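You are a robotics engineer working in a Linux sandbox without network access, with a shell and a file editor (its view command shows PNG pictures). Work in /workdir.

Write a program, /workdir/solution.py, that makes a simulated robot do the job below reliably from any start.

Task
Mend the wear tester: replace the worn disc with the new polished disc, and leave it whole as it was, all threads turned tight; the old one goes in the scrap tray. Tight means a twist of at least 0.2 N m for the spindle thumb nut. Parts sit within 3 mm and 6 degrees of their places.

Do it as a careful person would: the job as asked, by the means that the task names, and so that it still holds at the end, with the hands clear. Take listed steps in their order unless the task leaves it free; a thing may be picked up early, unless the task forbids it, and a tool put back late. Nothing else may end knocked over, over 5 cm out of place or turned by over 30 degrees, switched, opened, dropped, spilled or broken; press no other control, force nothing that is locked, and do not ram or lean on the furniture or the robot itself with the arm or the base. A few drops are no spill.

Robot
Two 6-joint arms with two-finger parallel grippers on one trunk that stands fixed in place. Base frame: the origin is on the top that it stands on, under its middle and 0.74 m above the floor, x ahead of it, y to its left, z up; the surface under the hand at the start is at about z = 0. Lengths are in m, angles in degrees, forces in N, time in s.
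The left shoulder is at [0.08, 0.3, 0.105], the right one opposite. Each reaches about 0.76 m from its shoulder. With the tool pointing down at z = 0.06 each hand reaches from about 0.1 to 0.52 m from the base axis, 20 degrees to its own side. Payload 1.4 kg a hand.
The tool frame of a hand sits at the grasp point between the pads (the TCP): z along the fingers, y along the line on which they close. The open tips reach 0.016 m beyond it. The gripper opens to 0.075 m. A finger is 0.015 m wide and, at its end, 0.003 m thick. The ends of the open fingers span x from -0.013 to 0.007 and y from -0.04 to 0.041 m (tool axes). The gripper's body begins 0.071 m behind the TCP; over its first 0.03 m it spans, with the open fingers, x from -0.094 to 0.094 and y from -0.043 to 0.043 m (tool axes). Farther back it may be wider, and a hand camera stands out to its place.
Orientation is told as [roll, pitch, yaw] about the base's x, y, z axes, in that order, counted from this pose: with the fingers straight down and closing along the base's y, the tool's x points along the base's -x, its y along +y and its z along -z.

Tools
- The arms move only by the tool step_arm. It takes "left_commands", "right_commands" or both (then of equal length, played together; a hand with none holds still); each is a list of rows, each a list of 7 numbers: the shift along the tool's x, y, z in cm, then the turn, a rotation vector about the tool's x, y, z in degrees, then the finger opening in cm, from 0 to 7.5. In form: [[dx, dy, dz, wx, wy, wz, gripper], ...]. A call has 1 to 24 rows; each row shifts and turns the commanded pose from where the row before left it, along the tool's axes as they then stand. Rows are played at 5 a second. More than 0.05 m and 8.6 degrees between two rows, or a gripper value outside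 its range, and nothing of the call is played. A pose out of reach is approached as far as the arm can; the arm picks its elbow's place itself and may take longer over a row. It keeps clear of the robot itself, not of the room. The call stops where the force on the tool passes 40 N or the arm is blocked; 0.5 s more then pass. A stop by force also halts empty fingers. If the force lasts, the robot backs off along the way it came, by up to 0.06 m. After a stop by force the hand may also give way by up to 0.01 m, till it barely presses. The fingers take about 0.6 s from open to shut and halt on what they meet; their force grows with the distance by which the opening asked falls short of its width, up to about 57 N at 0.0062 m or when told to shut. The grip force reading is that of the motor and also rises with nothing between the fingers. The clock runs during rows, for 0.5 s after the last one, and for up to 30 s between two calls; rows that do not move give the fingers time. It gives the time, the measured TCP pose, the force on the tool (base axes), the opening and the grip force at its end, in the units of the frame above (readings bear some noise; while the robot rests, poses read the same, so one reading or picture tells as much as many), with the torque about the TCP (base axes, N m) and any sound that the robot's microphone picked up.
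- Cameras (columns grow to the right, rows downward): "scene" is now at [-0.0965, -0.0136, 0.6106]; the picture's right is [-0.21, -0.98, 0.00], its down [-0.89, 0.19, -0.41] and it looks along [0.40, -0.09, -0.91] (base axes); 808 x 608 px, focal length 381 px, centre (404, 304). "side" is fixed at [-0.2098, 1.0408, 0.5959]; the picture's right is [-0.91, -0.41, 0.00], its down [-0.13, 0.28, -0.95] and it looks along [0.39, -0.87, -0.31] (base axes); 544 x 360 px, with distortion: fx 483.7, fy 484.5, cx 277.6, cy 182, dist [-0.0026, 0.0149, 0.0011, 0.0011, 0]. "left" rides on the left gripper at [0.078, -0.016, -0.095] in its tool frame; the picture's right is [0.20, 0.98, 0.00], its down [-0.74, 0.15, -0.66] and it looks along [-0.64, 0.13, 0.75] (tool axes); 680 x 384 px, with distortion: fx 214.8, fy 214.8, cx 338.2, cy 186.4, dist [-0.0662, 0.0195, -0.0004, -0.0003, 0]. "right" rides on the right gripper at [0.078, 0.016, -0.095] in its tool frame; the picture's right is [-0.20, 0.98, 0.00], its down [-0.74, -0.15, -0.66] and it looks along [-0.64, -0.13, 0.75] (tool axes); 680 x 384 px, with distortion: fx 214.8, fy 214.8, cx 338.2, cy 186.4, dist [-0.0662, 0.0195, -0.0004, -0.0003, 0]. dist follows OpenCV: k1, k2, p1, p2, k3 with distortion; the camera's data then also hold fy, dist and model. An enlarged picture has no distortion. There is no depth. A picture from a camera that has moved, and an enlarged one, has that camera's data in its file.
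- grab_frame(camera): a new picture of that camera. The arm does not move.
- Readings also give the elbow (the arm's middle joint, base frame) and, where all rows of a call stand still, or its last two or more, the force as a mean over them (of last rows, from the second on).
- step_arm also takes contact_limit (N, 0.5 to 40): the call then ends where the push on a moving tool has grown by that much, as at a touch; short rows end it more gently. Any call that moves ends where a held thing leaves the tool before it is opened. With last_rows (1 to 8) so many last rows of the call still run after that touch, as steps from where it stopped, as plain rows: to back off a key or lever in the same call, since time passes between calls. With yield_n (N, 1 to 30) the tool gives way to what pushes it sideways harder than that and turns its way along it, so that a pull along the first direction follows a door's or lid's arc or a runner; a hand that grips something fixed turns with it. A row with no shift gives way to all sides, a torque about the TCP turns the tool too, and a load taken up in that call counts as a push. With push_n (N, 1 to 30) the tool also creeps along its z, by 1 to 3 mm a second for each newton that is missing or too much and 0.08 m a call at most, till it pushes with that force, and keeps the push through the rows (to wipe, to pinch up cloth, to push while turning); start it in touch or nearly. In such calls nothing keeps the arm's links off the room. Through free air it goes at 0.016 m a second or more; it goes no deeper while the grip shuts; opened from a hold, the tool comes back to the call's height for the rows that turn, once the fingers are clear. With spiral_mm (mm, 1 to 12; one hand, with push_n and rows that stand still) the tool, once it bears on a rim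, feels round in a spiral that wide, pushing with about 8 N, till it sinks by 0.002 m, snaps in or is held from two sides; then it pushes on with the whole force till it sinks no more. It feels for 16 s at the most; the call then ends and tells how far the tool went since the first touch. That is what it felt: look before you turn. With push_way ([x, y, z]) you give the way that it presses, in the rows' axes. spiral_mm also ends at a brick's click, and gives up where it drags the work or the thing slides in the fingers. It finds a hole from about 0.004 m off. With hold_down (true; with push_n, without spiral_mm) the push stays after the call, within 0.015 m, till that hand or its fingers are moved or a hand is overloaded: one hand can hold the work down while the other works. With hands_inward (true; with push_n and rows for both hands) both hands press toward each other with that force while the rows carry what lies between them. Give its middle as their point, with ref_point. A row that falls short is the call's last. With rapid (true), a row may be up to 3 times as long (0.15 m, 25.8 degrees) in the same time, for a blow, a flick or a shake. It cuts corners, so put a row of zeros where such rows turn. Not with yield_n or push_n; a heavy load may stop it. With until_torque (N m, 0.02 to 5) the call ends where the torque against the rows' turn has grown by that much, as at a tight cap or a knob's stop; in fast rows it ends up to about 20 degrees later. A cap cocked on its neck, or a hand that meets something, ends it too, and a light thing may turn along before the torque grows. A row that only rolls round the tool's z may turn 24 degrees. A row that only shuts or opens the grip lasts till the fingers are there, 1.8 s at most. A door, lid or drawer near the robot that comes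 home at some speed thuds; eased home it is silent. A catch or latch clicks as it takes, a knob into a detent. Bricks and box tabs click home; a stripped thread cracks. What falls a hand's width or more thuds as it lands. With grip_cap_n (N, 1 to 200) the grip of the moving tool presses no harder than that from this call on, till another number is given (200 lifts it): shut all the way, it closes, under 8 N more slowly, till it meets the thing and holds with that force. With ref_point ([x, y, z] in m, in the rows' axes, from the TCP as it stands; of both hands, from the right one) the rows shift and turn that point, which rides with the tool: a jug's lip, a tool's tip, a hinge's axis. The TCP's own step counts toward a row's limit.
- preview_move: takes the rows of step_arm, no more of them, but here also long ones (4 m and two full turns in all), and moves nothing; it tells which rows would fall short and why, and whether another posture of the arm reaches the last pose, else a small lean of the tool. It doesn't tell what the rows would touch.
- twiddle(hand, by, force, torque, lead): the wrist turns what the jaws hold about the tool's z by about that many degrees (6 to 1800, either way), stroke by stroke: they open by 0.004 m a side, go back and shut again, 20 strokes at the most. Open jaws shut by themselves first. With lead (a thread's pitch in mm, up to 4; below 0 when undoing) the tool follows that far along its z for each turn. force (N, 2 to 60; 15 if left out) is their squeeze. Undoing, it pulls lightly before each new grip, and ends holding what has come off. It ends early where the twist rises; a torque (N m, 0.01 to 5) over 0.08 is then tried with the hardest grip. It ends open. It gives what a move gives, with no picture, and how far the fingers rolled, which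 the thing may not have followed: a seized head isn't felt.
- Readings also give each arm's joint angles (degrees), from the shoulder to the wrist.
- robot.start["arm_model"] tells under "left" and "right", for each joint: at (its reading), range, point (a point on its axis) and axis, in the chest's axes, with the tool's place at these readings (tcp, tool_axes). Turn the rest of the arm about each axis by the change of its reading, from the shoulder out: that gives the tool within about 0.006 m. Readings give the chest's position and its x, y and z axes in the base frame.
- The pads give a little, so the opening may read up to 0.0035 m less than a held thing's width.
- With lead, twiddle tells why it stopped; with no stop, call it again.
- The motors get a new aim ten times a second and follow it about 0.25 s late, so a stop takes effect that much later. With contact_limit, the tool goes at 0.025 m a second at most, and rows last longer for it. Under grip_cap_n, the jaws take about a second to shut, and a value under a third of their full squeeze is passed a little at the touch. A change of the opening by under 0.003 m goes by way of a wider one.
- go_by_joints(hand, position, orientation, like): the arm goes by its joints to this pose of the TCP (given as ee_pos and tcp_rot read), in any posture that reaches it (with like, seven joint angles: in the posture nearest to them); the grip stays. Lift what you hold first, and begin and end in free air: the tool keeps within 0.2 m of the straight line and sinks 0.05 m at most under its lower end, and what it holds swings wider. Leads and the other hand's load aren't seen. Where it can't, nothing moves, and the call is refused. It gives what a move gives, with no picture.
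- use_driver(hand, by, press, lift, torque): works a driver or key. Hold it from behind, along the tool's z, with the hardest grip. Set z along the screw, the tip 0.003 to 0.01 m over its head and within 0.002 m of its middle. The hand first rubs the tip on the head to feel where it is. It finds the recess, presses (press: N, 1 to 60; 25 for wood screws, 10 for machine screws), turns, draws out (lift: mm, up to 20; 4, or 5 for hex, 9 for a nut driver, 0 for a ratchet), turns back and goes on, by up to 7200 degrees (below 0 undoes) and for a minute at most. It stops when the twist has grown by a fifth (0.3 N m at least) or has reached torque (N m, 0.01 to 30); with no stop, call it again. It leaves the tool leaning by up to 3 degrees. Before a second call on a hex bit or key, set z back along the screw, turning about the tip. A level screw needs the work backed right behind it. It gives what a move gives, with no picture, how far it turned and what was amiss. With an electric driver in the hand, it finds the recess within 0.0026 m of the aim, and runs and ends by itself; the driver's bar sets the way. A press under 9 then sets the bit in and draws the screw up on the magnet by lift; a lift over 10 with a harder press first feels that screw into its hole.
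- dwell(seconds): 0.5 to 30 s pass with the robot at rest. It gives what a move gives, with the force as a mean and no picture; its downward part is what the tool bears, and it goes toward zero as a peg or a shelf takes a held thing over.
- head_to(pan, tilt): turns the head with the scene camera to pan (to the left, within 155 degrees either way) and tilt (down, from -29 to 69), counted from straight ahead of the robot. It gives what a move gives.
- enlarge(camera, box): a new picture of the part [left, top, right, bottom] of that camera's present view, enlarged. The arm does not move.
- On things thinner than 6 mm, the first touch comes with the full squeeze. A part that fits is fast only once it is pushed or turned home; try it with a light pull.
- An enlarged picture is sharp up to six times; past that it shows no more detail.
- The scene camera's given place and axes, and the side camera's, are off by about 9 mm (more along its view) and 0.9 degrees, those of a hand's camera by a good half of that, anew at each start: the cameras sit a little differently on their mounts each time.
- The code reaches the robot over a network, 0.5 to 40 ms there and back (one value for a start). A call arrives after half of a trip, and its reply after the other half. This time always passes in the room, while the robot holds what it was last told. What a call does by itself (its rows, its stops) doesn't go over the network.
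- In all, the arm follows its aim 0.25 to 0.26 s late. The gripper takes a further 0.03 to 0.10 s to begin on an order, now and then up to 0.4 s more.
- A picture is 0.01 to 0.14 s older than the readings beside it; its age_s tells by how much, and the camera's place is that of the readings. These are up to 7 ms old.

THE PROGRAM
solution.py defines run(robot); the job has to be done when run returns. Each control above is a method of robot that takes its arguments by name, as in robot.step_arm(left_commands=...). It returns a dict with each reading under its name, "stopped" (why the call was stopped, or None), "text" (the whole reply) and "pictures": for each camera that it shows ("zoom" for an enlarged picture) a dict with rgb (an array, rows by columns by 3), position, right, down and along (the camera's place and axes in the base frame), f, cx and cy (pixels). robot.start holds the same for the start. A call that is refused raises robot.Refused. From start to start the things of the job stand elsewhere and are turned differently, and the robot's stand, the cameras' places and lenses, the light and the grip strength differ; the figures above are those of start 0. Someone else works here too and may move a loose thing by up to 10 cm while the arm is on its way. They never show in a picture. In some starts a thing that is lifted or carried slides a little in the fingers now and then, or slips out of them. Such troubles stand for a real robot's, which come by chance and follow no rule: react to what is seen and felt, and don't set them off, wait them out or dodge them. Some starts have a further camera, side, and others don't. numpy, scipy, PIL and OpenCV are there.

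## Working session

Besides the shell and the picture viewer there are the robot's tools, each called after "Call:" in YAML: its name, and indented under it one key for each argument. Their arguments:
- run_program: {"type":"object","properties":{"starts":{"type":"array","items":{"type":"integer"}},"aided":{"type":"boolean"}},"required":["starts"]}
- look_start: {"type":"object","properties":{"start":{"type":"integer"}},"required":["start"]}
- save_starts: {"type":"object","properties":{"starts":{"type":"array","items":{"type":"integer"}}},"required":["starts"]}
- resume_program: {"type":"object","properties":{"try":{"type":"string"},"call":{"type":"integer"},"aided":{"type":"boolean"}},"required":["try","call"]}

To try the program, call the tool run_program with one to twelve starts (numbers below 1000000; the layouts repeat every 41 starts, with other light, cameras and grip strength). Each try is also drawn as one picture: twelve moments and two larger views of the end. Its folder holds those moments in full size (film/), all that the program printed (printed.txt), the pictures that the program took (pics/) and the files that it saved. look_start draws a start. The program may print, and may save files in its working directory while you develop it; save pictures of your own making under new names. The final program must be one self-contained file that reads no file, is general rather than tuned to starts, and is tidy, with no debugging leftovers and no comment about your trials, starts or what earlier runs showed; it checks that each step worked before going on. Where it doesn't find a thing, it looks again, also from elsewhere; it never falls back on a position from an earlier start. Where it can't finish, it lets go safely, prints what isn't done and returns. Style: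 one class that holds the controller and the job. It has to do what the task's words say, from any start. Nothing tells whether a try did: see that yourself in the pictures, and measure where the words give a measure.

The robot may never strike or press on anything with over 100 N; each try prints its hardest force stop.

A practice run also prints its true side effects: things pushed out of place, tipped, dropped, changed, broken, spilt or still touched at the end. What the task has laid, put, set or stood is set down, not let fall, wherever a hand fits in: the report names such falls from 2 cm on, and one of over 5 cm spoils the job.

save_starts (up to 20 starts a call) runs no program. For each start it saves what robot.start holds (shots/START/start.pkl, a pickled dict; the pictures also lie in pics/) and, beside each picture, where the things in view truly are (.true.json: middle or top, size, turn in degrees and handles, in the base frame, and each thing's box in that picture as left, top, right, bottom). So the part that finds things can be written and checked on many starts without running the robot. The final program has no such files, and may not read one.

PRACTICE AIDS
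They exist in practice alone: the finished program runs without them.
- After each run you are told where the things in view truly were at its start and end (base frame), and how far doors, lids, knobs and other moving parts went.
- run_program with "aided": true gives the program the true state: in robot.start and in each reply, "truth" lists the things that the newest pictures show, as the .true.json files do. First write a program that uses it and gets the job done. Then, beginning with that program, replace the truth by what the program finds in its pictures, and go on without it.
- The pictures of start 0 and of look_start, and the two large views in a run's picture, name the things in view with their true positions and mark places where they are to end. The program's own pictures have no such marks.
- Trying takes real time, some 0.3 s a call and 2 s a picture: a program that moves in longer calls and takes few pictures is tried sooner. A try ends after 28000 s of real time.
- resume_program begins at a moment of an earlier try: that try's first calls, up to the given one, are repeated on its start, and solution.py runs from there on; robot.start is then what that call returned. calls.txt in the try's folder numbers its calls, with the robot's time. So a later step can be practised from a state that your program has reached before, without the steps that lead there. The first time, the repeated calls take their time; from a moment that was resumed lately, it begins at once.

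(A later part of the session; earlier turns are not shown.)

View /workdir/runs/003_start0/pics/001_zoom.png

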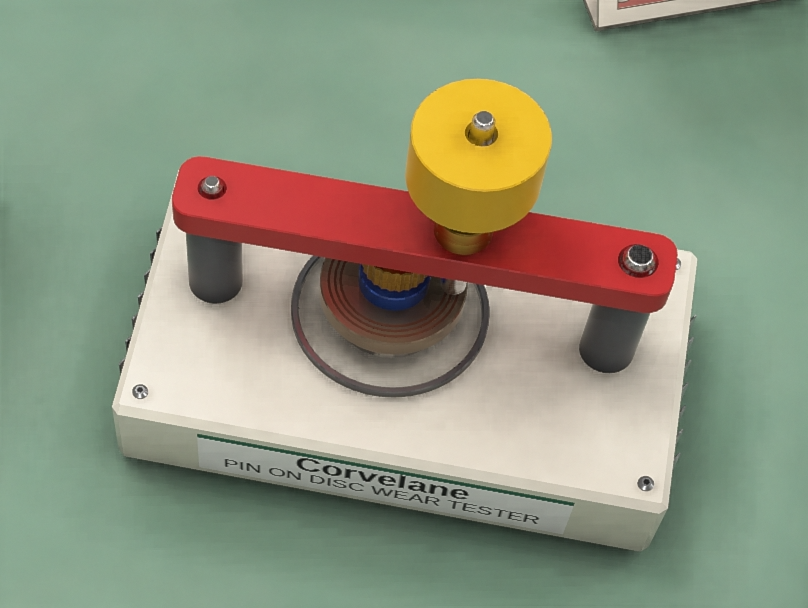

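View /workdir/runs/003_start0/pics/002_zoom.png

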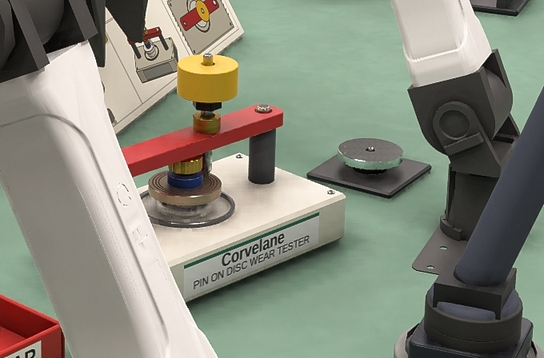

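View /workdir/runs/003_start0/film.png

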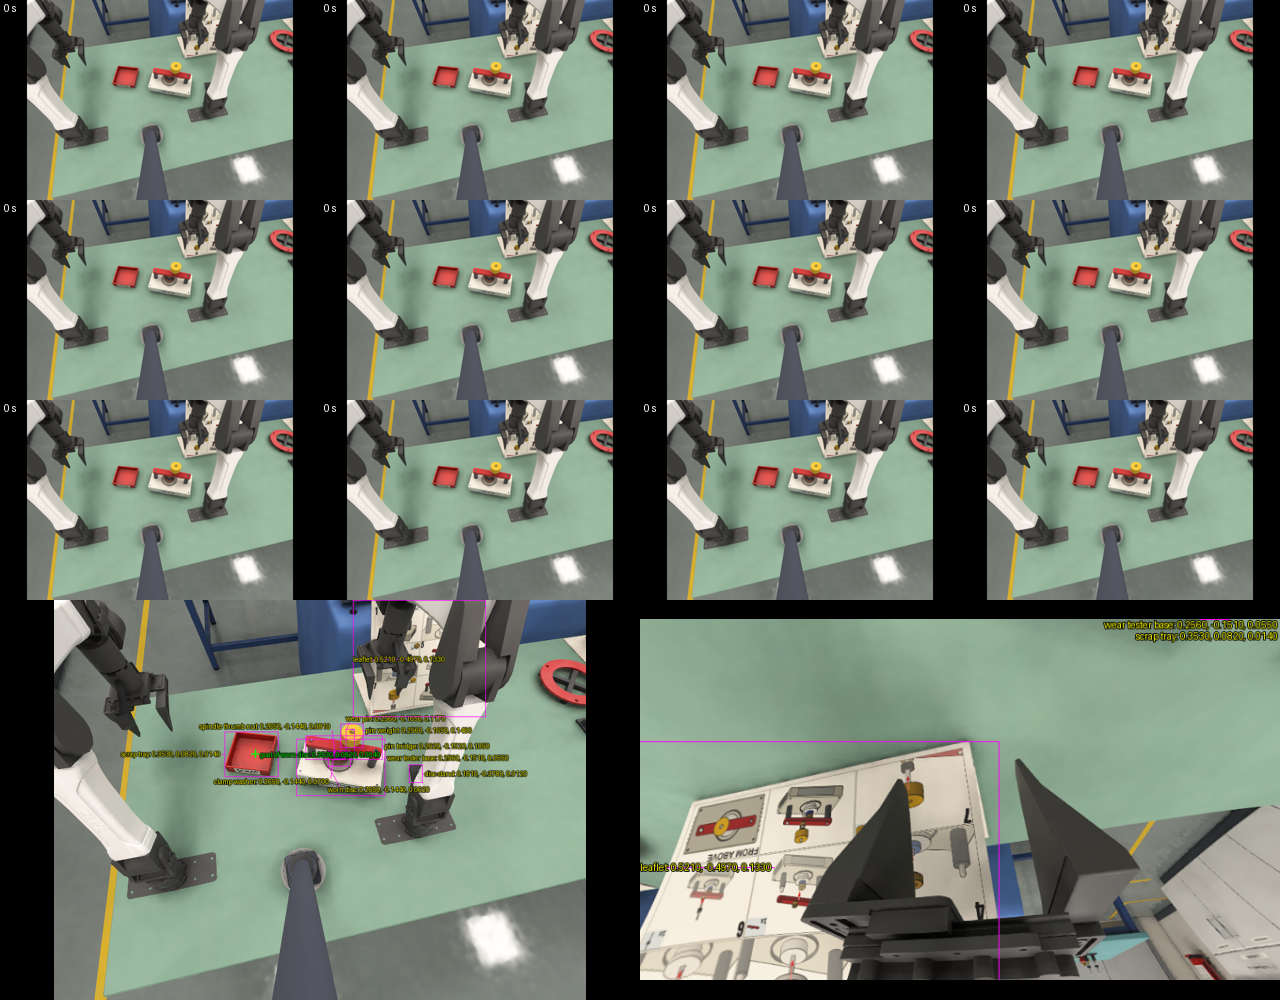

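```bash
cd /workdir; cat > solution.py <<'E'
import numpy as np
from PIL import Image
def run(robot):
    T={t['name']:t for t in robot.start['truth']}
    r=robot.head_to(pan=0,tilt=35); print(r['text'], list(r['pictures']))
    r=robot.grab_frame(camera='scene')
    p=r['pictures']['scene']
    def proj(X):
        d=np.array(X)-np.array(p['position'])
        z=d@np.array(p['along'])
        return p['cx']+p['f']*(d@np.array(p['right']))/z, p['cy']+p['f']*(d@np.array(p['down']))/z
    u,v=proj(T['leaflet']['centre'])
    robot.enlarge(camera='scene',box=[int(u-110),int(v-90),int(u+110),int(v+90)])
    for du in(-45,45):
        for dv in(-35,35):
            robot.enlarge(camera='scene',box=[int(u+du-64),int(v+dv-48),int(u+du+64),int(v+dv+48)])
    u,v=proj(T['wear tester base']['centre'])
    robot.enlarge(camera='scene',box=[int(u-80),int(v-70),int(u+80),int(v+50)])
    r=robot.step_arm(right_commands=[[0,0,-3,0,0,0,7.5]]*3); print(r['text'], list(r['pictures']), list(r))
    r=robot.step_arm(right_commands=[[0,0,0,0,0,0,7.5]]*3); print(r['text'], list(r['pictures']))
    r=robot.preview_move(right_commands=[[0,0,-20,0,0,0,7.5]]); print(r)
E
```

```text
(no output)
```

Call:
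run_program:
  starts: [3]
  aided: true

```text
start 3: the program ran to its end; ended at 3 s after 11 calls; force stops 0; side effects: none; picture: runs/004_start3/film.png
truly, at the start (base frame, m): wear tester base middle [0.342, -0.115, 0.055], turned -88.0 degrees; polished disc middle [0.528, -0.203, 0.02], turned -61.0 degrees; clamp washer middle [0.347, -0.105, 0.07], turned -88.0 degrees; pin bridge middle [0.347, -0.113, 0.105], turned -88.0 degrees; wear pin middle [0.348, -0.128, 0.117], turned -88.0 degrees; pin weight middle [0.348, -0.128, 0.148], turned -88.0 degrees; spindle thumb nut middle [0.347, -0.105, 0.081], turned -88.0 degrees; worn disc middle [0.347, -0.105, 0.062], turned -88.0 degrees; scrap tray floor top [0.27, 0.113, 0.004], turned -50.0 degrees; disc stand middle [0.528, -0.203, 0.012], turned -61.0 degrees; scrap tray middle [0.27, 0.113, 0.014], turned -50.0 degrees; leaflet middle [0.597, -0.02, 0.133], turned -44.0 degrees
truly, at the end (base frame, m): wear tester base middle [0.342, -0.115, 0.055], turned -88.0 degrees; polished disc middle [0.528, -0.203, 0.02], turned -61.0 degrees; clamp washer middle [0.347, -0.105, 0.07], turned -88.0 degrees; pin bridge middle [0.347, -0.113, 0.105], turned -88.0 degrees; wear pin middle [0.348, -0.128, 0.117], turned -88.0 degrees; pin weight middle [0.348, -0.128, 0.148], turned -88.0 degrees; spindle thumb nut middle [0.347, -0.105, 0.081], turned -88.0 degrees; worn disc middle [0.347, -0.105, 0.062], turned -88.0 degrees; scrap tray floor top [0.27, 0.113, 0.004], turned -50.0 degrees; disc stand middle [0.528, -0.203, 0.012], turned -61.0 degrees; scrap tray middle [0.27, 0.113, 0.014], turned -50.0 degrees; leaflet middle [0.597, -0.02, 0.133], turned -44.0 degrees
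-0.6, 0.2]
right_mean force: [-0.67, 0.06, -0.4]
right_ft_torque: [0.0, 0.0, -0.01]
right_finger_gap: 0.075
right_grasp_force: 0.1
right_joint angles: [0.4, 26.3, 0.0, 67.0, 87.8, 89.7, 0.4]
right_elbow: [0.1977, -0.3, 0.3418]
right joints allow a turn about the tool's z of: [120.0, -120.0]
chest position: [-0.0001, 0.0001, 0.105]
chest axes: [[1.0, 0.0, 0.0], [0.0, 1.0, 0.0], [0.0, 0.0, 1.0]]
head pan, tilt: [0.0, 35.0] []
{'stopped': None, 'text': 'right hand would fall short: row 1 (row 1: joint 4 at its end (1 is at the shoulder); short by 0.2 m and 0.0 degrees; no clear posture reaches the last pose from here)', 'right hand would fall short': 'row 1 (row 1: joint 4 at its end (1 is at the shoulder); short by 0.2 m and 0.0 degrees; no clear posture reaches the last pose from here)', 'truth': [{'name': 'wear tester base', 'centre': [0.342, -0.115, 0.055], 'size': [0.22, 0.124, 0.109], 'yaw': -88.0, 'tilt': 0, 'foot_top_z': [0.0, 0.109]}, {'name': 'polished disc', 'centre': [0.528, -0.203, 0.02], 'size': [0.058, 0.058, 0.008], 'yaw': -61.0, 'tilt': 0, 'foot_top_z': [0.016, 0.024]}, {'name': 'clamp washer', 'centre': [0.347, -0.105, 0.07], 'size': [0.028, 0.028, 0.008], 'yaw': -88.0, 'tilt': 0, 'foot_top_z': [0.066, 0.074]}, {'name': 'pin bridge', 'centre': [0.347, -0.113, 0.105], 'size': [0.188, 0.028, 0.024], 'yaw': -88.0, 'tilt': 0, 'foot_top_z': [0.093, 0.117]}, {'name': 'wear pin', 'centre': [0.348, -0.128, 0.117], 'size': [0.024, 0.021, 0.102], 'yaw': -88.0, 'tilt': 0, 'foot_top_z': [0.066, 0.168]}, {'name': 'pin weight', 'centre': [0.348, -0.128, 0.148], 'size': [0.048, 0.048, 0.024], 'yaw': -88.0, 'tilt': 0, 'foot_top_z': [0.136, 0.16]}, {'name': 'spindle thumb nut', 'centre': [0.347, -0.105, 0.081], 'size': [0.027, 0.027, 0.015], 'yaw': -88.0, 'tilt': 0, 'foot_top_z':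 [0.074, 0.089]}, {'name': 'worn disc', 'centre': [0.347, -0.105, 0.062], 'size': [0.058, 0.058, 0.008], 'yaw': -88.0, 'tilt': 0, 'foot_top_z': [0.058, 0.066]}, {'name': 'scrap tray floor', 'top': [0.27, 0.113, 0.004], 'size': [0.108, 0.108], 'yaw': -50.0}, {'name': 'disc stand', 'centre': [0.528, -0.203, 0.012], 'size': [0.084, 0.084, 0.024], 'yaw': -61.0, 'tilt': 0, 'foot_top_z': [0.0, 0.024]}, {'name': 'scrap tray', 'centre': [0.27, 0.113, 0.014], 'size': [0.12, 0.12, 0.028], 'yaw': -50.0, 'tilt': 0, 'foot_top_z': [0.0, 0.028]}, {'name': 'leaflet', 'centre': [0.597, -0.02, 0.133], 'size': [0.42, 0.193, 0.265], 'yaw': -44.0, 'tilt': 0, 'foot_top_z': [0.0, 0.265]}], 'pictures': {}}
```

View /workdir/runs/004_start3/pics/003_zoom.png

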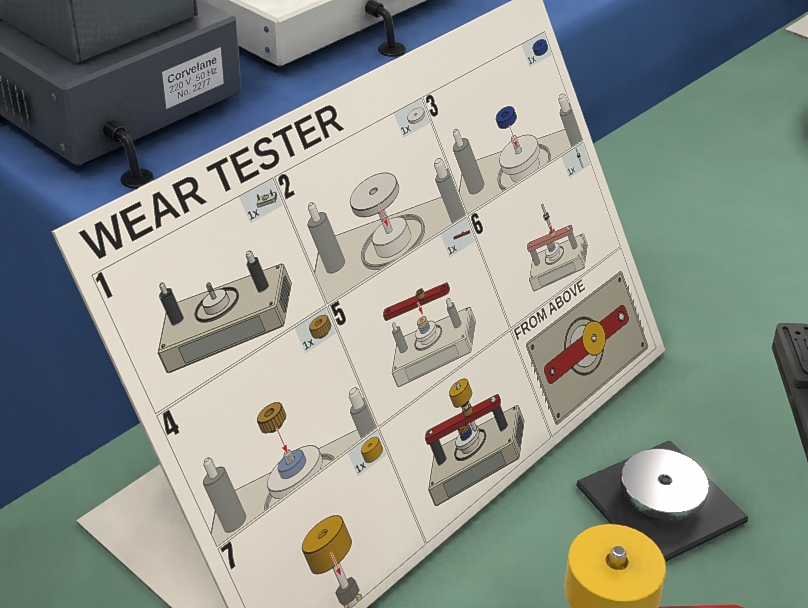

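View /workdir/runs/004_start3/pics/004_zoom.png

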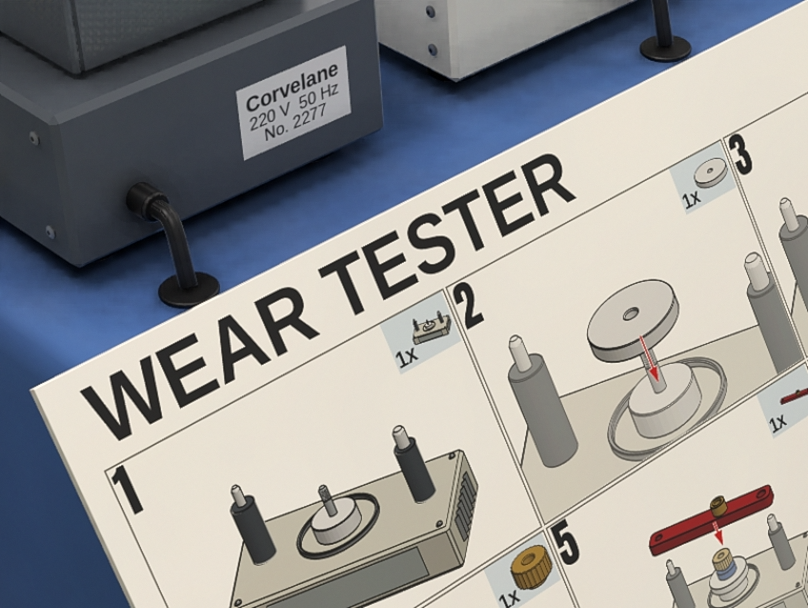

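View /workdir/runs/004_start3/pics/006_zoom.png

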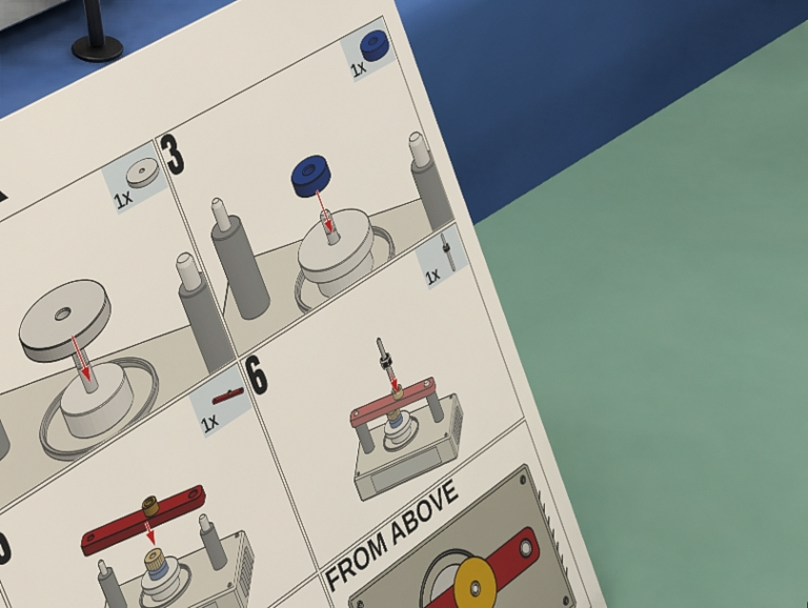

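View /workdir/runs/004_start3/pics/005_zoom.png

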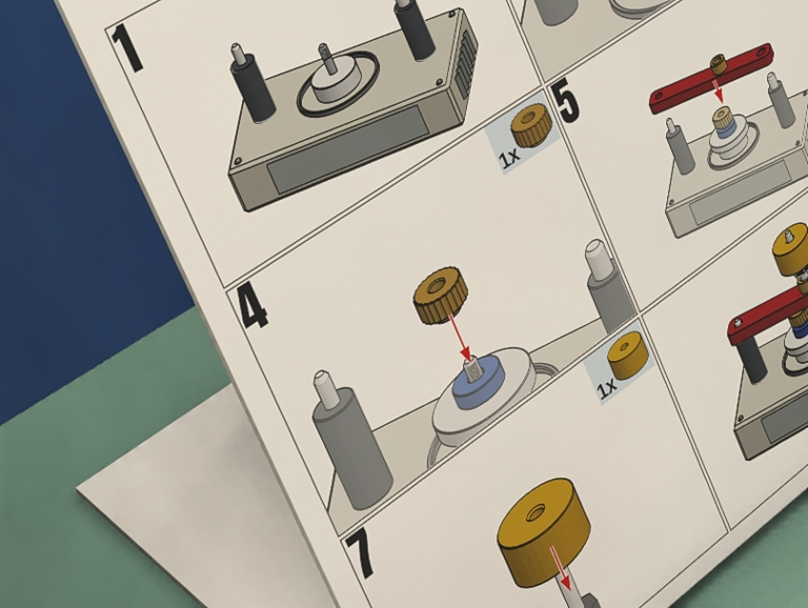

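View /workdir/runs/004_start3/pics/008_zoom.png

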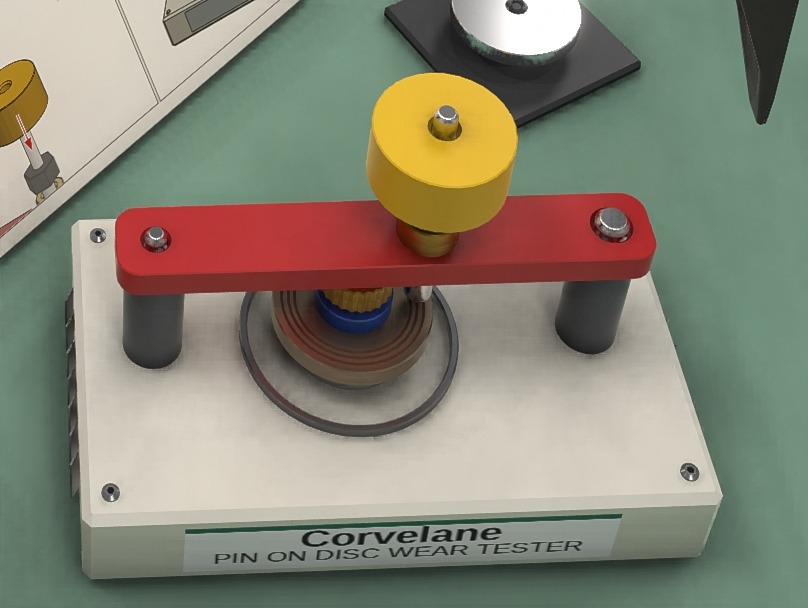

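```bash
cd /workdir; mkdir -p dev; cat > dev/geo.py <<'E'
import json,glob,os,pickle,numpy as np
def truth(s):
    T={}
    for f in glob.glob(f'/workdir/shots/{s}/pics/*.true.json'):
        for t in json.load(open(f))['things']: T[t['name']]=t
    return T
S=sorted(int(x) for x in os.listdir('/workdir/shots'))
if __name__=='__main__':
    acc={}
    for s in S:
        T=truth(s); b=T['worn disc']; a=np.radians(b['yaw']); R=np.array([[np.cos(a),np.sin(a)],[-np.sin(a),np.cos(a)]])
        for n in ['wear tester base','pin bridge','wear pin','pin weight','clamp washer','spindle thumb nut']:
            if n in T: acc.setdefault(n,[]).append(list(R@(np.array(T[n]['centre'][:2])-b['centre'][:2]))+T[n]['size']+T[n]['foot_top_z']+[T[n]['yaw']-b['yaw']])
        sp=np.array(b['centre'][:2]); nd=np.array(T['polished disc']['centre'][:2]); tr=np.array(T['scrap tray']['centre'][:2])
        R0=np.array([.06,-.3]);L0=np.array([.06,.3])
        d=pickle.load(open(f'/workdir/shots/{s}/start.pkl','rb'))
        az=np.degrees(np.arctan2(*(sp-R0)[::-1]))
        print(s,'spindle R %.3f L %.3f az %.0f relyaw %.0f| new R %.3f | tray R %.3f L %.3f'%(np.linalg.norm(sp-R0),np.linalg.norm(sp-L0),az,b['yaw']+90-az,np.linalg.norm(nd-R0),np.linalg.norm(tr-R0),np.linalg.norm(tr-L0)), d['right_ee_pos'], d['pictures']['scene']['position'], d['pictures']['scene']['f'],d['pictures']['right']['f'], d['chest position'])
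    for n,v in acc.items(): print(n,np.round(np.mean(v,0),4),np.round(np.std(v,0),4))
E
python3 dev/geo.py
```

```text
0 spindle R 0.258 L 0.489 az 37 relyaw -61| new R 0.144 | tray R 0.481 L 0.365 [0.3936, -0.2967, 0.1251] [-0.0965 -0.0136  0.6106] 381.3 214.8 [-0.0001, -0.0001, 0.105]
1 spindle R 0.341 L 0.462 az 40 relyaw 5| new R 0.368 | tray R 0.436 L 0.258 [0.3986, -0.2973, 0.1269] [-0.0854 -0.0258  0.6236] 338.6 214.8 [-0.0, -0.0001, 0.1052]
2 spindle R 0.318 L 0.515 az 31 relyaw -30| new R 0.256 | tray R 0.551 L 0.328 [0.3979, -0.2967, 0.122] [-0.0671 -0.0031  0.6435] 322.8 214.8 [-0.0, -0.0001, 0.1051]
3 spindle R 0.347 L 0.496 az 34 relyaw -32| new R 0.478 | tray R 0.463 L 0.281 [0.3967, -0.2967, 0.122] [-0.08   -0.0041  0.625 ] 371.2 214.8 [-0.0001, 0.0001, 0.105]
4 spindle R 0.315 L 0.385 az 55 relyaw -83| new R 0.304 | tray R 0.554 L 0.301 [0.3965, -0.2968, 0.1222] [-0.088  -0.0057  0.6167] 415.1 214.8 [-0.0001, -0.0, 0.1049]
5 spindle R 0.307 L 0.409 az 51 relyaw -83| new R 0.164 | tray R 0.643 L 0.311 [0.3969, -0.297, 0.1224] [-0.0867 -0.0043  0.6178] 344.6 214.8 [-0.0, 0.0, 0.105]
6 spindle R 0.344 L 0.517 az 31 relyaw -16| new R 0.117 | tray R 0.492 L 0.247 [0.3965, -0.2969, 0.1217] [-0.0759 -0.0185  0.6326] 364.9 214.8 [-0.0003, 0.0002, 0.1049]
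7 spindle R 0.342 L 0.353 az 59 relyaw -118| new R 0.167 | tray R 0.606 L 0.319 [0.3934, -0.2968, 0.1238] [-0.0807 -0.0105  0.6248] 371.4 214.8 [-0.0001, 0.0, 0.105]
8 spindle R 0.339 L 0.485 az 36 relyaw -60| new R 0.213 | tray R 0.480 L 0.292 [0.3937, -0.2967, 0.126] [-0.0836 -0.0157  0.6225] 358.4 214.8 [-0.0001, 0.0, 0.105]
9 spindle R 0.288 L 0.441 az 46 relyaw 1| new R 0.279 | tray R 0.543 L 0.306 [0.3946, -0.2964, 0.1233] [-0.0833  0.006   0.6214] 307.3 214.8 [-0.0001, -0.0002, 0.1048]
10 spindle R 0.347 L 0.486 az 36 relyaw -17| new R 0.277 | tray R 0.570 L 0.355 [0.3961, -0.2966, 0.1217] [-0.072  -0.006   0.6356] 315.8 214.8 [0.0002, -0.0, 0.1049]
11 spindle R 0.240 L 0.501 az 35 relyaw -49| new R 0.184 | tray R 0.483 L 0.348 [0.3049, -0.2965, 0.1274] [-0.0904 -0.0151  0.6158] 321.7 214.8 [-0.0, 0.0002, 0.1049]
12 spindle R 0.341 L 0.390 az 52 relyaw -59| new R 0.174 | tray R 0.471 L 0.151 [0.3049, -0.297, 0.1227] [-0.0963 -0.0237  0.6129] 314.8 214.8 [0.0001, -0.0001, 0.105]
13 spindle R 0.242 L 0.504 az 34 relyaw -80| new R 0.142 | tray R 0.484 L 0.235 [0.3866, -0.2211, 0.122] [-0.0978 -0.0173  0.6102] 372.6 214.8 [0.0, 0.0001, 0.1049]
15 spindle R 0.340 L 0.448 az 42 relyaw -55| new R 0.153 | tray R 0.492 L 0.252 [0.3004, -0.2974, 0.1264] [-0.0888 -0.0113  0.6167] 331.9 214.8 [0.0, -0.0001, 0.1051]
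16 spindle R 0.370 L 0.338 az 59 relyaw -47| new R 0.278 | tray R 0.562 L 0.405 [0.3966, -0.2971, 0.1218] [-0.1022 -0.0181  0.6073] 368.6 214.8 [-0.0, 0.0, 0.105]
17 spindle R 0.253 L 0.440 az 49 relyaw -67| new R 0.162 | tray R 0.529 L 0.384 [0.3976, -0.2967, 0.1224] [-0.092  -0.0013  0.6129] 308.9 214.8 [-0.0001, 0.0001, 0.1052]
18 spindle R 0.304 L 0.474 az 39 relyaw -21| new R 0.371 | tray R 0.428 L 0.246 [0.3963, -0.297, 0.1218] [-8.340e-02 -1.000e-04  6.211e-01] 327.1 214.8 [0.0, -0.0001, 0.1049]
19 spindle R 0.299 L 0.469 az 40 relyaw 1| new R 0.313 | tray R 0.572 L 0.458 [0.3958, -0.2966, 0.1223] [-0.0899 -0.0153  0.6163] 391.8 214.8 [-0.0002, 0.0, 0.105]
20 spindle R 0.341 L 0.319 az 66 relyaw -44| new R 0.247 | tray R 0.633 L 0.289 [0.3963, -0.2967, 0.1222] [-0.0895  0.0037  0.6152] 378.4 214.8 [-0.0, 0.0001, 0.1049]
21 spindle R 0.305 L 0.491 az 35 relyaw -49| new R 0.311 | tray R 0.513 L 0.338 [0.3959, -0.2964, 0.1227] [-0.0892 -0.0218  0.6184] 344.1 214.8 [0.0, 0.0001, 0.1049]
22 spindle R 0.233 L 0.419 az 58 relyaw -47| new R 0.255 | tray R 0.551 L 0.468 [0.3977, -0.2971, 0.1221] [-0.0902 -0.0201  0.6171] 322.5 214.8 [0.0001, -0.0002, 0.1051]
23 spindle R 0.376 L 0.479 az 37 relyaw -27| new R 0.170 | tray R 0.540 L 0.290 [0.3925, -0.2965, 0.1237] [-0.0897 -0.0031  0.615 ] 313.3 214.8 [-0.0, -0.0, 0.1049]
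24 spindle R 0.298 L 0.460 az 42 relyaw -33| new R 0.201 | tray R 0.529 L 0.311 [0.3961, -0.2964, 0.1224] [-0.0805 -0.0183  0.6267] 343.7 214.8 [0.0, 0.0001, 0.1051]
25 spindle R 0.334 L 0.400 az 51 relyaw -49| new R 0.319 | tray R 0.659 L 0.415 [0.3972, -0.2969, 0.1222] [-0.0811  0.002   0.6236] 418.1 214.8 [0.0001, -0.0001, 0.1051]
26 spindle R 0.359 L 0.433 az 44 relyaw -67| new R 0.217 | tray R 0.578 L 0.235 [0.3971, -0.2965, 0.1223] [-0.0918  0.0148  0.6145] 359.9 214.8 [-0.0001, -0.0001, 0.1052]
27 spindle R 0.275 L 0.449 az 45 relyaw -28| new R 0.180 | tray R 0.497 L 0.317 [0.3979, -0.2962, 0.1284] [-0.0937 -0.0169  0.6133] 402.4 214.8 [-0.0002, -0.0, 0.1049]
28 spindle R 0.277 L 0.552 az 23 relyaw 22| new R 0.450 | tray R 0.443 L 0.272 [0.3965, -0.2971, 0.1247] [-0.0941 -0.0183  0.6133] 332.9 214.8 [-0.0, 0.0001, 0.105]
29 spindle R 0.302 L 0.544 az 25 relyaw 65| new R 0.491 | tray R 0.443 L 0.265 [0.3966, -0.2968, 0.1223] [-0.0866  0.0076  0.6182] 306.2 214.8 [-0.0001, 0.0001, 0.105]
30 spindle R 0.298 L 0.420 az 50 relyaw -79| new R 0.229 | tray R 0.464 L 0.191 [0.3046, -0.2971, 0.1262] [-0.0888 -0.0068  0.6161] 416.2 214.8 [0.0001, 0.0002, 0.1048]
31 spindle R 0.344 L 0.402 az 50 relyaw -33| new R 0.161 | tray R 0.518 L 0.234 [0.3872, -0.2211, 0.1232] [-0.0807 -0.0019  0.624 ] 363.8 214.8 [-0.0, 0.0, 0.1051]
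32 spindle R 0.346 L 0.476 az 38 relyaw -28| new R 0.367 | tray R 0.381 L 0.261 [0.3963, -0.297, 0.1218] [-0.0954 -0.021   0.6129] 310.5 214.8 [0.0001, -0.0001, 0.105]
33 spindle R 0.332 L 0.485 az 36 relyaw -79| new R 0.209 | tray R 0.503 L 0.330 [0.3948, -0.2965, 0.1269] [-0.072  -0.0132  0.6369] 332.6 214.8 [0.0, -0.0001, 0.1049]
34 spindle R 0.241 L 0.463 az 45 relyaw 7| new R 0.166 | tray R 0.499 L 0.295 [0.3974, -0.2967, 0.1217] [-0.0826 -0.0246  0.6261] 381.4 214.8 [0.0001, -0.0, 0.1051]
35 spindle R 0.240 L 0.482 az 40 relyaw -10| new R 0.197 | tray R 0.537 L 0.469 [0.3864, -0.2201, 0.1219] [-0.0798 -0.0205  0.6281] 404.1 214.8 [0.0, 0.0001, 0.1048]
36 spindle R 0.286 L 0.449 az 44 relyaw -11| new R 0.250 | tray R 0.502 L 0.319 [0.3933, -0.2966, 0.1238] [-0.0762 -0.0042  0.6295] 330.2 214.8 [0.0001, -0.0001, 0.105]
37 spindle R 0.313 L 0.363 az 60 relyaw -4| new R 0.234 | tray R 0.527 L 0.194 [0.3958, -0.2966, 0.1219] [-0.0852 -0.0121  0.6201] 313.6 214.8 [0.0, 0.0001, 0.1049]
38 spindle R 0.323 L 0.373 az 57 relyaw -64| new R 0.237 | tray R 0.626 L 0.448 [0.398, -0.2969, 0.1217] [-0.0835 -0.0025  0.621 ] 357.7 214.8 [0.0001, 0.0002, 0.105]
39 spindle R 0.293 L 0.356 az 65 relyaw -62| new R 0.132 | tray R 0.506 L 0.348 [0.3968, -0.2973, 0.1238] [-0.0924 -0.0196  0.615 ] 372.7 214.8 [0.0002, 0.0001, 0.105]
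wear tester base [ 0.01  -0.005  0.22   0.124  0.109  0.     0.109  0.   ] [0.0005 0.0004 0.     0.     0.     0.     0.     0.    ]
pin bridge [ 0.008 -0.     0.188  0.028  0.024  0.093  0.117  0.   ] [0.0004 0.0004 0.     0.     0.     0.     0.     0.    ]
wear pin [ 0.023 -0.     0.024  0.021  0.102  0.066  0.168  0.   ] [0.0004 0.0004 0.     0.     0.     0.     0.     0.    ]
pin weight [ 0.023 -0.     0.048  0.048  0.024  0.136  0.16   0.   ] [0.0004 0.0004 0.     0.     0.     0.     0.     0.    ]
clamp washer [0.    0.    0.028 0.028 0.008 0.066 0.074 0.   ] [0. 0. 0. 0. 0. 0. 0. 0.]
spindle thumb nut [-0.    -0.     0.027  0.027  0.015  0.074  0.089  0.   ] [0.0001 0.0002 0.     0.     0.     0.     0.     0.    ]
```

```bash
cd /workdir; python3 -c "
from PIL import Image
import os
S=sorted(int(x) for x in os.listdir('shots'))
for k in range(2):
    W=Image.new('RGB',(404*5,304*4))
    for i,s in enumerate(S[k*20:k*20+20]):
        W.paste(Image.open(f'shots/{s}/pics/000_scene.png').resize((404,304)),(i%5*404,i//5*304))
    W.save(f'dev/all{k}.png')
"
```

```text
(no output)
```

View /workdir/dev/all0.png

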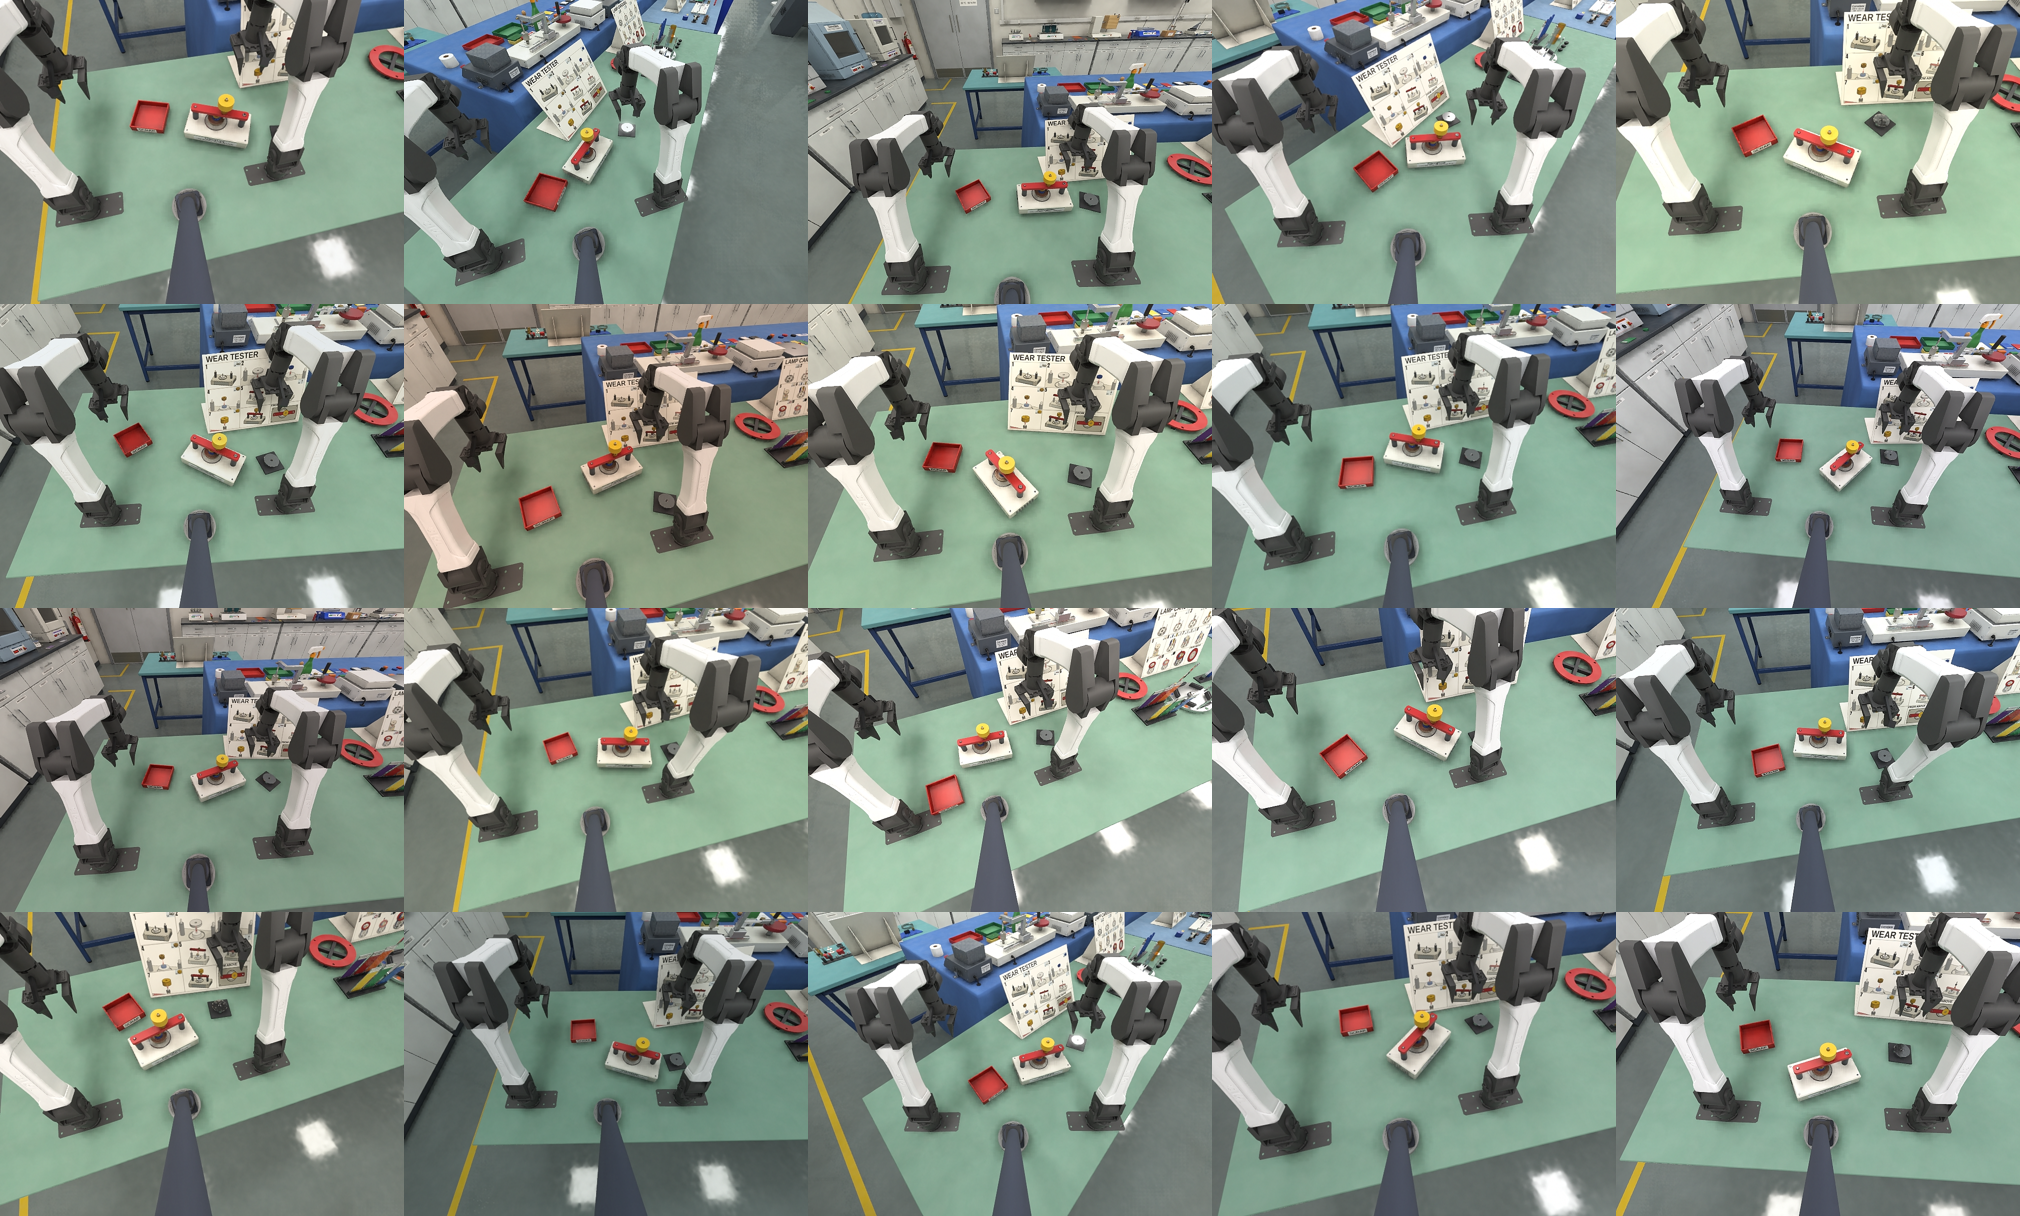

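```bash
cd /workdir; cat > dev/kin.py <<'E'
import numpy as np
from scipy.spatial.transform import Rotation as Rot
DOWN=np.diag([-1.,1.,-1.])
def rpy2R(rpy): return Rot.from_euler('xyz',rpy,degrees=True).as_matrix()@DOWN
def R2rpy(R): return Rot.from_matrix(R@DOWN).as_euler('xyz',degrees=True)
def rv(v): return Rot.from_rotvec(v).as_matrix()
def Rz(a): return rv([0,0,np.radians(a)])
def Ry(a): return rv([0,np.radians(a),0])
def Rx(a): return rv([np.radians(a),0,0])
def logR(R): return Rot.from_matrix(R).as_rotvec()
class Kin:
    def __init__(s,m,chest):
        s.idx=[0,1,3,4,5,6]
        s.at=np.array(m['at'])[s.idx]; s.rng=np.array(m['range'])[s.idx]
        s.pt=np.array(m['point'])[s.idx]+chest; ax=np.array(m['axis'])[s.idx]; s.ax=ax/np.linalg.norm(ax,axis=1)[:,None]
        s.p0=np.array(m['tcp'])+chest; s.R0=Rot.from_matrix(np.array(m['tool_axes']).T).as_matrix()
    def fk(s,q,full=False):
        R=np.eye(3);t=np.zeros(3);P=[];A=[]
        for i in range(6):
            P.append(R@s.pt[i]+t);A.append(R@s.ax[i])
            Ri=rv(s.ax[i]*np.radians(q[i]-s.at[i]))
            t=R@(s.pt[i]-Ri@s.pt[i])+t; R=R@Ri
        p=R@s.p0+t
        if full: return p,R@s.R0,np.array(P),np.array(A)
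        return p,R@s.R0
    def ik(s,p,R,q0):
        q=np.array(q0,float)
        for it in range(60):
            pp,RR,P,A=s.fk(q,True)
            e=np.r_[p-pp,0.2*logR(R@RR.T)]
            if np.linalg.norm(e)<1e-5: break
            J=np.c_[np.cross(A,pp-P),0.2*A].T
            dq=np.degrees(J.T@np.linalg.solve(J@J.T+1e-5*np.eye(6),e))
            q+=dq*min(1,15/np.abs(dq).max())
        return q,np.linalg.norm(e),np.min(np.minimum(q-s.rng[:,0],s.rng[:,1]-q))
if __name__=='__main__':
    import pickle
    d=pickle.load(open('/workdir/shots/0/start.pkl','rb'))
    K=Kin(d['arm_model']['right'],np.array(d['chest position']))
    print('max TCP height per radius (from J1 axis) and outward lean')
    for lean in (-20,-10,0,10,20,30,45,60,75,90):
        row=[]
        for r in (0.1,0.12,0.15,0.2,0.25,0.3,0.35,0.38,0.42,0.46,0.5,0.55,0.6,0.66,0.7):
            ok=[]
            for z in np.arange(0.01,0.4,0.01):
                q,e,m=K.ik(np.array([0.06+r,-0.3,z]),Ry(-lean)@DOWN,[0,25,75,60,90,0])
                if e<1e-3 and m>1: ok.append(z)
            row.append('%.2f:%s'%(r,'%.2f-%.2f'%(ok[0],ok[-1]) if ok else '-'))
        print(lean,' '.join(row))
E
python3 dev/kin.py
```

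```text
max TCP height per radius (from J1 axis) and outward lean
-20 0.10:0.01-0.11 0.12:0.01-0.11 0.15:0.01-0.11 0.20:0.01-0.11 0.25:0.01-0.09 0.30:0.01-0.06 0.35:0.01-0.02 0.38:- 0.42:- 0.46:- 0.50:- 0.55:- 0.60:- 0.66:- 0.70:-
-10 0.10:0.01-0.12 0.12:0.01-0.13 0.15:0.01-0.14 0.20:0.01-0.14 0.25:0.01-0.13 0.30:0.01-0.11 0.35:0.01-0.08 0.38:0.01-0.05 0.42:- 0.46:- 0.50:- 0.55:- 0.60:- 0.66:- 0.70:-
0 0.10:0.01-0.14 0.12:0.01-0.15 0.15:0.01-0.16 0.20:0.01-0.17 0.25:0.01-0.17 0.30:0.01-0.16 0.35:0.01-0.14 0.38:0.01-0.12 0.42:0.01-0.08 0.46:0.01-0.02 0.50:- 0.55:- 0.60:- 0.66:- 0.70:-
10 0.10:0.01-0.16 0.12:0.01-0.17 0.15:0.01-0.19 0.20:0.01-0.20 0.25:0.01-0.21 0.30:0.01-0.21 0.35:0.01-0.19 0.38:0.01-0.18 0.42:0.01-0.15 0.46:0.01-0.11 0.50:0.01-0.04 0.55:- 0.60:- 0.66:- 0.70:-
20 0.10:0.01-0.18 0.12:0.01-0.20 0.15:0.01-0.22 0.20:0.01-0.24 0.25:0.01-0.25 0.30:0.01-0.25 0.35:0.01-0.24 0.38:0.01-0.23 0.42:0.01-0.21 0.46:0.01-0.18 0.50:0.01-0.13 0.55:0.01-0.03 0.60:- 0.66:- 0.70:-
30 0.10:0.01-0.21 0.12:0.01-0.23 0.15:0.01-0.26 0.20:0.01-0.28 0.25:0.01-0.30 0.30:0.01-0.30 0.35:0.01-0.29 0.38:0.01-0.28 0.42:0.01-0.27 0.46:0.01-0.24 0.50:0.01-0.20 0.55:0.01-0.13 0.60:0.01-0.01 0.66:- 0.70:-
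45 0.10:0.07-0.28 0.12:0.04-0.30 0.15:0.01-0.32 0.20:0.01-0.35 0.25:0.01-0.37 0.30:0.01-0.37 0.35:0.01-0.37 0.38:0.01-0.36 0.42:0.01-0.34 0.46:0.01-0.32 0.50:0.01-0.29 0.55:0.01-0.24 0.60:0.01-0.17 0.66:0.01-0.03 0.70:-
60 0.10:0.16-0.36 0.12:0.14-0.38 0.15:0.11-0.39 0.20:0.04-0.39 0.25:0.03-0.39 0.30:0.01-0.39 0.35:0.01-0.39 0.38:0.01-0.39 0.42:0.01-0.39 0.46:0.01-0.39 0.50:0.01-0.37 0.55:0.01-0.33 0.60:0.01-0.28 0.66:0.01-0.19 0.70:0.01-0.10
75 0.10:0.24-0.39 0.12:0.23-0.39 0.15:0.20-0.39 0.20:0.14-0.39 0.25:0.09-0.39 0.30:0.07-0.39 0.35:0.01-0.39 0.38:0.01-0.39 0.42:0.01-0.39 0.46:0.01-0.39 0.50:0.01-0.39 0.55:0.01-0.39 0.60:0.01-0.37 0.66:0.01-0.30 0.70:0.01-0.23
90 0.10:0.31-0.39 0.12:0.30-0.39 0.15:0.28-0.39 0.20:0.23-0.39 0.25:0.15-0.39 0.30:0.15-0.39 0.35:0.09-0.39 0.38:0.08-0.39 0.42:0.07-0.39 0.46:0.06-0.39 0.50:0.03-0.39 0.55:0.01-0.39 0.60:0.01-0.39 0.66:0.01-0.38 0.70:0.01-0.33
```

```bash
cd /workdir; cat > dev/mo.py <<'E'
import pickle
class Mo:
    def __init__(s,robot):
        s.robot=robot; s.r=robot.start; s.log=[]
        s.kin={h:Kin(robot.start['arm_model'][h],np.array(robot.start['chest position'])) for h in('left','right')}
        s.cmd={h:s.pose(h) for h in s.kin}; s.grip={h:7.5 for h in s.kin}
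        s.T={t['name']:t for t in robot.start.get('truth',[])}
    def pose(s,h='right'): return np.array(s.r[h+'_ee_pos']),rpy2R(s.r[h+'_tcp_rot'])
    def upd(s,r):
        if 'right_ee_pos' in r: s.r=r
        for t in r.get('truth',[]): s.T[t['name']]=t
        return r
    def rows(s,h,p,R,step=0.02,ang=6):
        p0,R0=s.cmd[h]; w=logR(R0.T@R)
        n=int(max(1,np.ceil(np.linalg.norm(p-p0)/step),np.ceil(np.degrees(np.linalg.norm(w))/ang)))
        out=[]
        for i in range(n):
            Ri=R0@rv(w*i/n)
            out.append([float(x) for x in np.r_[Ri.T@(p-p0)/n*100,np.degrees(w)/n,s.grip[h]]])
        return out
    def go(s,p,R=None,h='right',step=0.02,ang=6,hold=0,tag='',**k):
        p=np.array(p,float); R=s.cmd[h][1] if R is None else R
        rows=s.rows(h,p,R,step,ang)+[[0,0,0,0,0,0,s.grip[h]]]*hold
        for i in range(0,len(rows),24):
            r=s.upd(s.robot.step_arm(**{h+'_commands':rows[i:i+24]},**k))
            if r['stopped']: break
        s.cmd[h]=(p,R); pm,Rm=s.pose(h)
        ex={k:v for k,v in r.items() if not k.startswith(('left_','right_','chest','head','time','text','truth','pictures','stopped','right joints','left joints'))}
        print(tag,'t',r['time_s'],'p',pm,'err mm',np.round((pm-p)*1e3,1),'deg',np.round(np.degrees(logR(Rm@R.T)),1),'F',r[h+'_force'],r.get(h+'_mean force',''),'gap',r[h+'_finger_gap'],r[h+'_grasp_force'],r['stopped'] or '',ex or '')
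        return r
    def shot(s,cam='right',box=None,tag=''):
        r=s.upd(s.robot.grab_frame(camera=cam) if box is None else s.robot.enlarge(camera=cam,box=[int(b) for b in box]))
        pic=r['pictures'][cam if box is None else 'zoom']
        s.log.append(dict(tag=tag,cam=cam,box=box,pic=pic,read={k:v for k,v in s.r.items() if k not in('pictures','text','truth','arm_model')},T=dict(s.T)))
        return pic
    def dump(s): pickle.dump(s.log,open('log.pkl','wb'))
def tool(az,lean,spin=0): return Rz(az)@Ry(-lean)@DOWN@Rz(spin)
def azim(p,h='right'): return np.degrees(np.arctan2(p[1]-(-.3 if h=='right' else .3),p[0]-.06))
E
cat > dev/mk.sh <<'E'
#!/bin/bash
cd /workdir; (sed '/^if __name__/,$d' dev/kin.py; cat dev/mo.py; cat "$@") > solution.py
E
chmod +x dev/mk.sh
cat > dev/e1.py <<'E'
def run(robot):
    m=Mo(robot); sp=np.array(m.T['worn disc']['centre']); az=azim(sp)
    p,R=m.pose()
    m.shot(tag='start')
    m.go([0.36,-0.3,0.2],tool(0,20),tag='up')
    for i in range(3): m.go(m.cmd['right'][0],hold=1,tag='still')
    for ax in (2,0,1):
      for sg in (1,-1):
        for i in range(8):
            d=np.zeros(3); d[ax]=0.001*sg
            m.go(m.cmd['right'][0]+d,tag='small%d'%ax)
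    e=np.array([np.cos(np.radians(az)),np.sin(np.radians(az)),0])
    m.go(sp*[1,1,0]-0.1*e+[0,0,0.22],tool(az,20),tag='a',hold=2); m.shot(tag='a')
    m.go(sp*[1,1,0]-0.0*e+[0,0,0.22],tool(az,20),tag='b',hold=2); m.shot(tag='b')
    m.go(sp*[1,1,0]-0.1*e+[0,0,0.22],tool(az,20),tag='a',hold=2)
    m.go(sp*[1,1,0]-0.08*e+[0,0,0.15],tool(az,0),tag='c',hold=2); m.shot(tag='c'); m.shot(box=[200,50,480,208],tag='c')
    m.go(sp*[1,1,0]-0.08*e+[0,0,0.13],tool(az,30),tag='d',hold=2); m.shot(tag='d'); m.shot(box=[200,50,480,208],tag='d')
    m.grip['right']=0; m.go(m.cmd['right'][0],hold=3); m.shot(tag='shut')
    m.dump()
E
dev/mk.sh dev/e1.py
```

```text
(no output)
```

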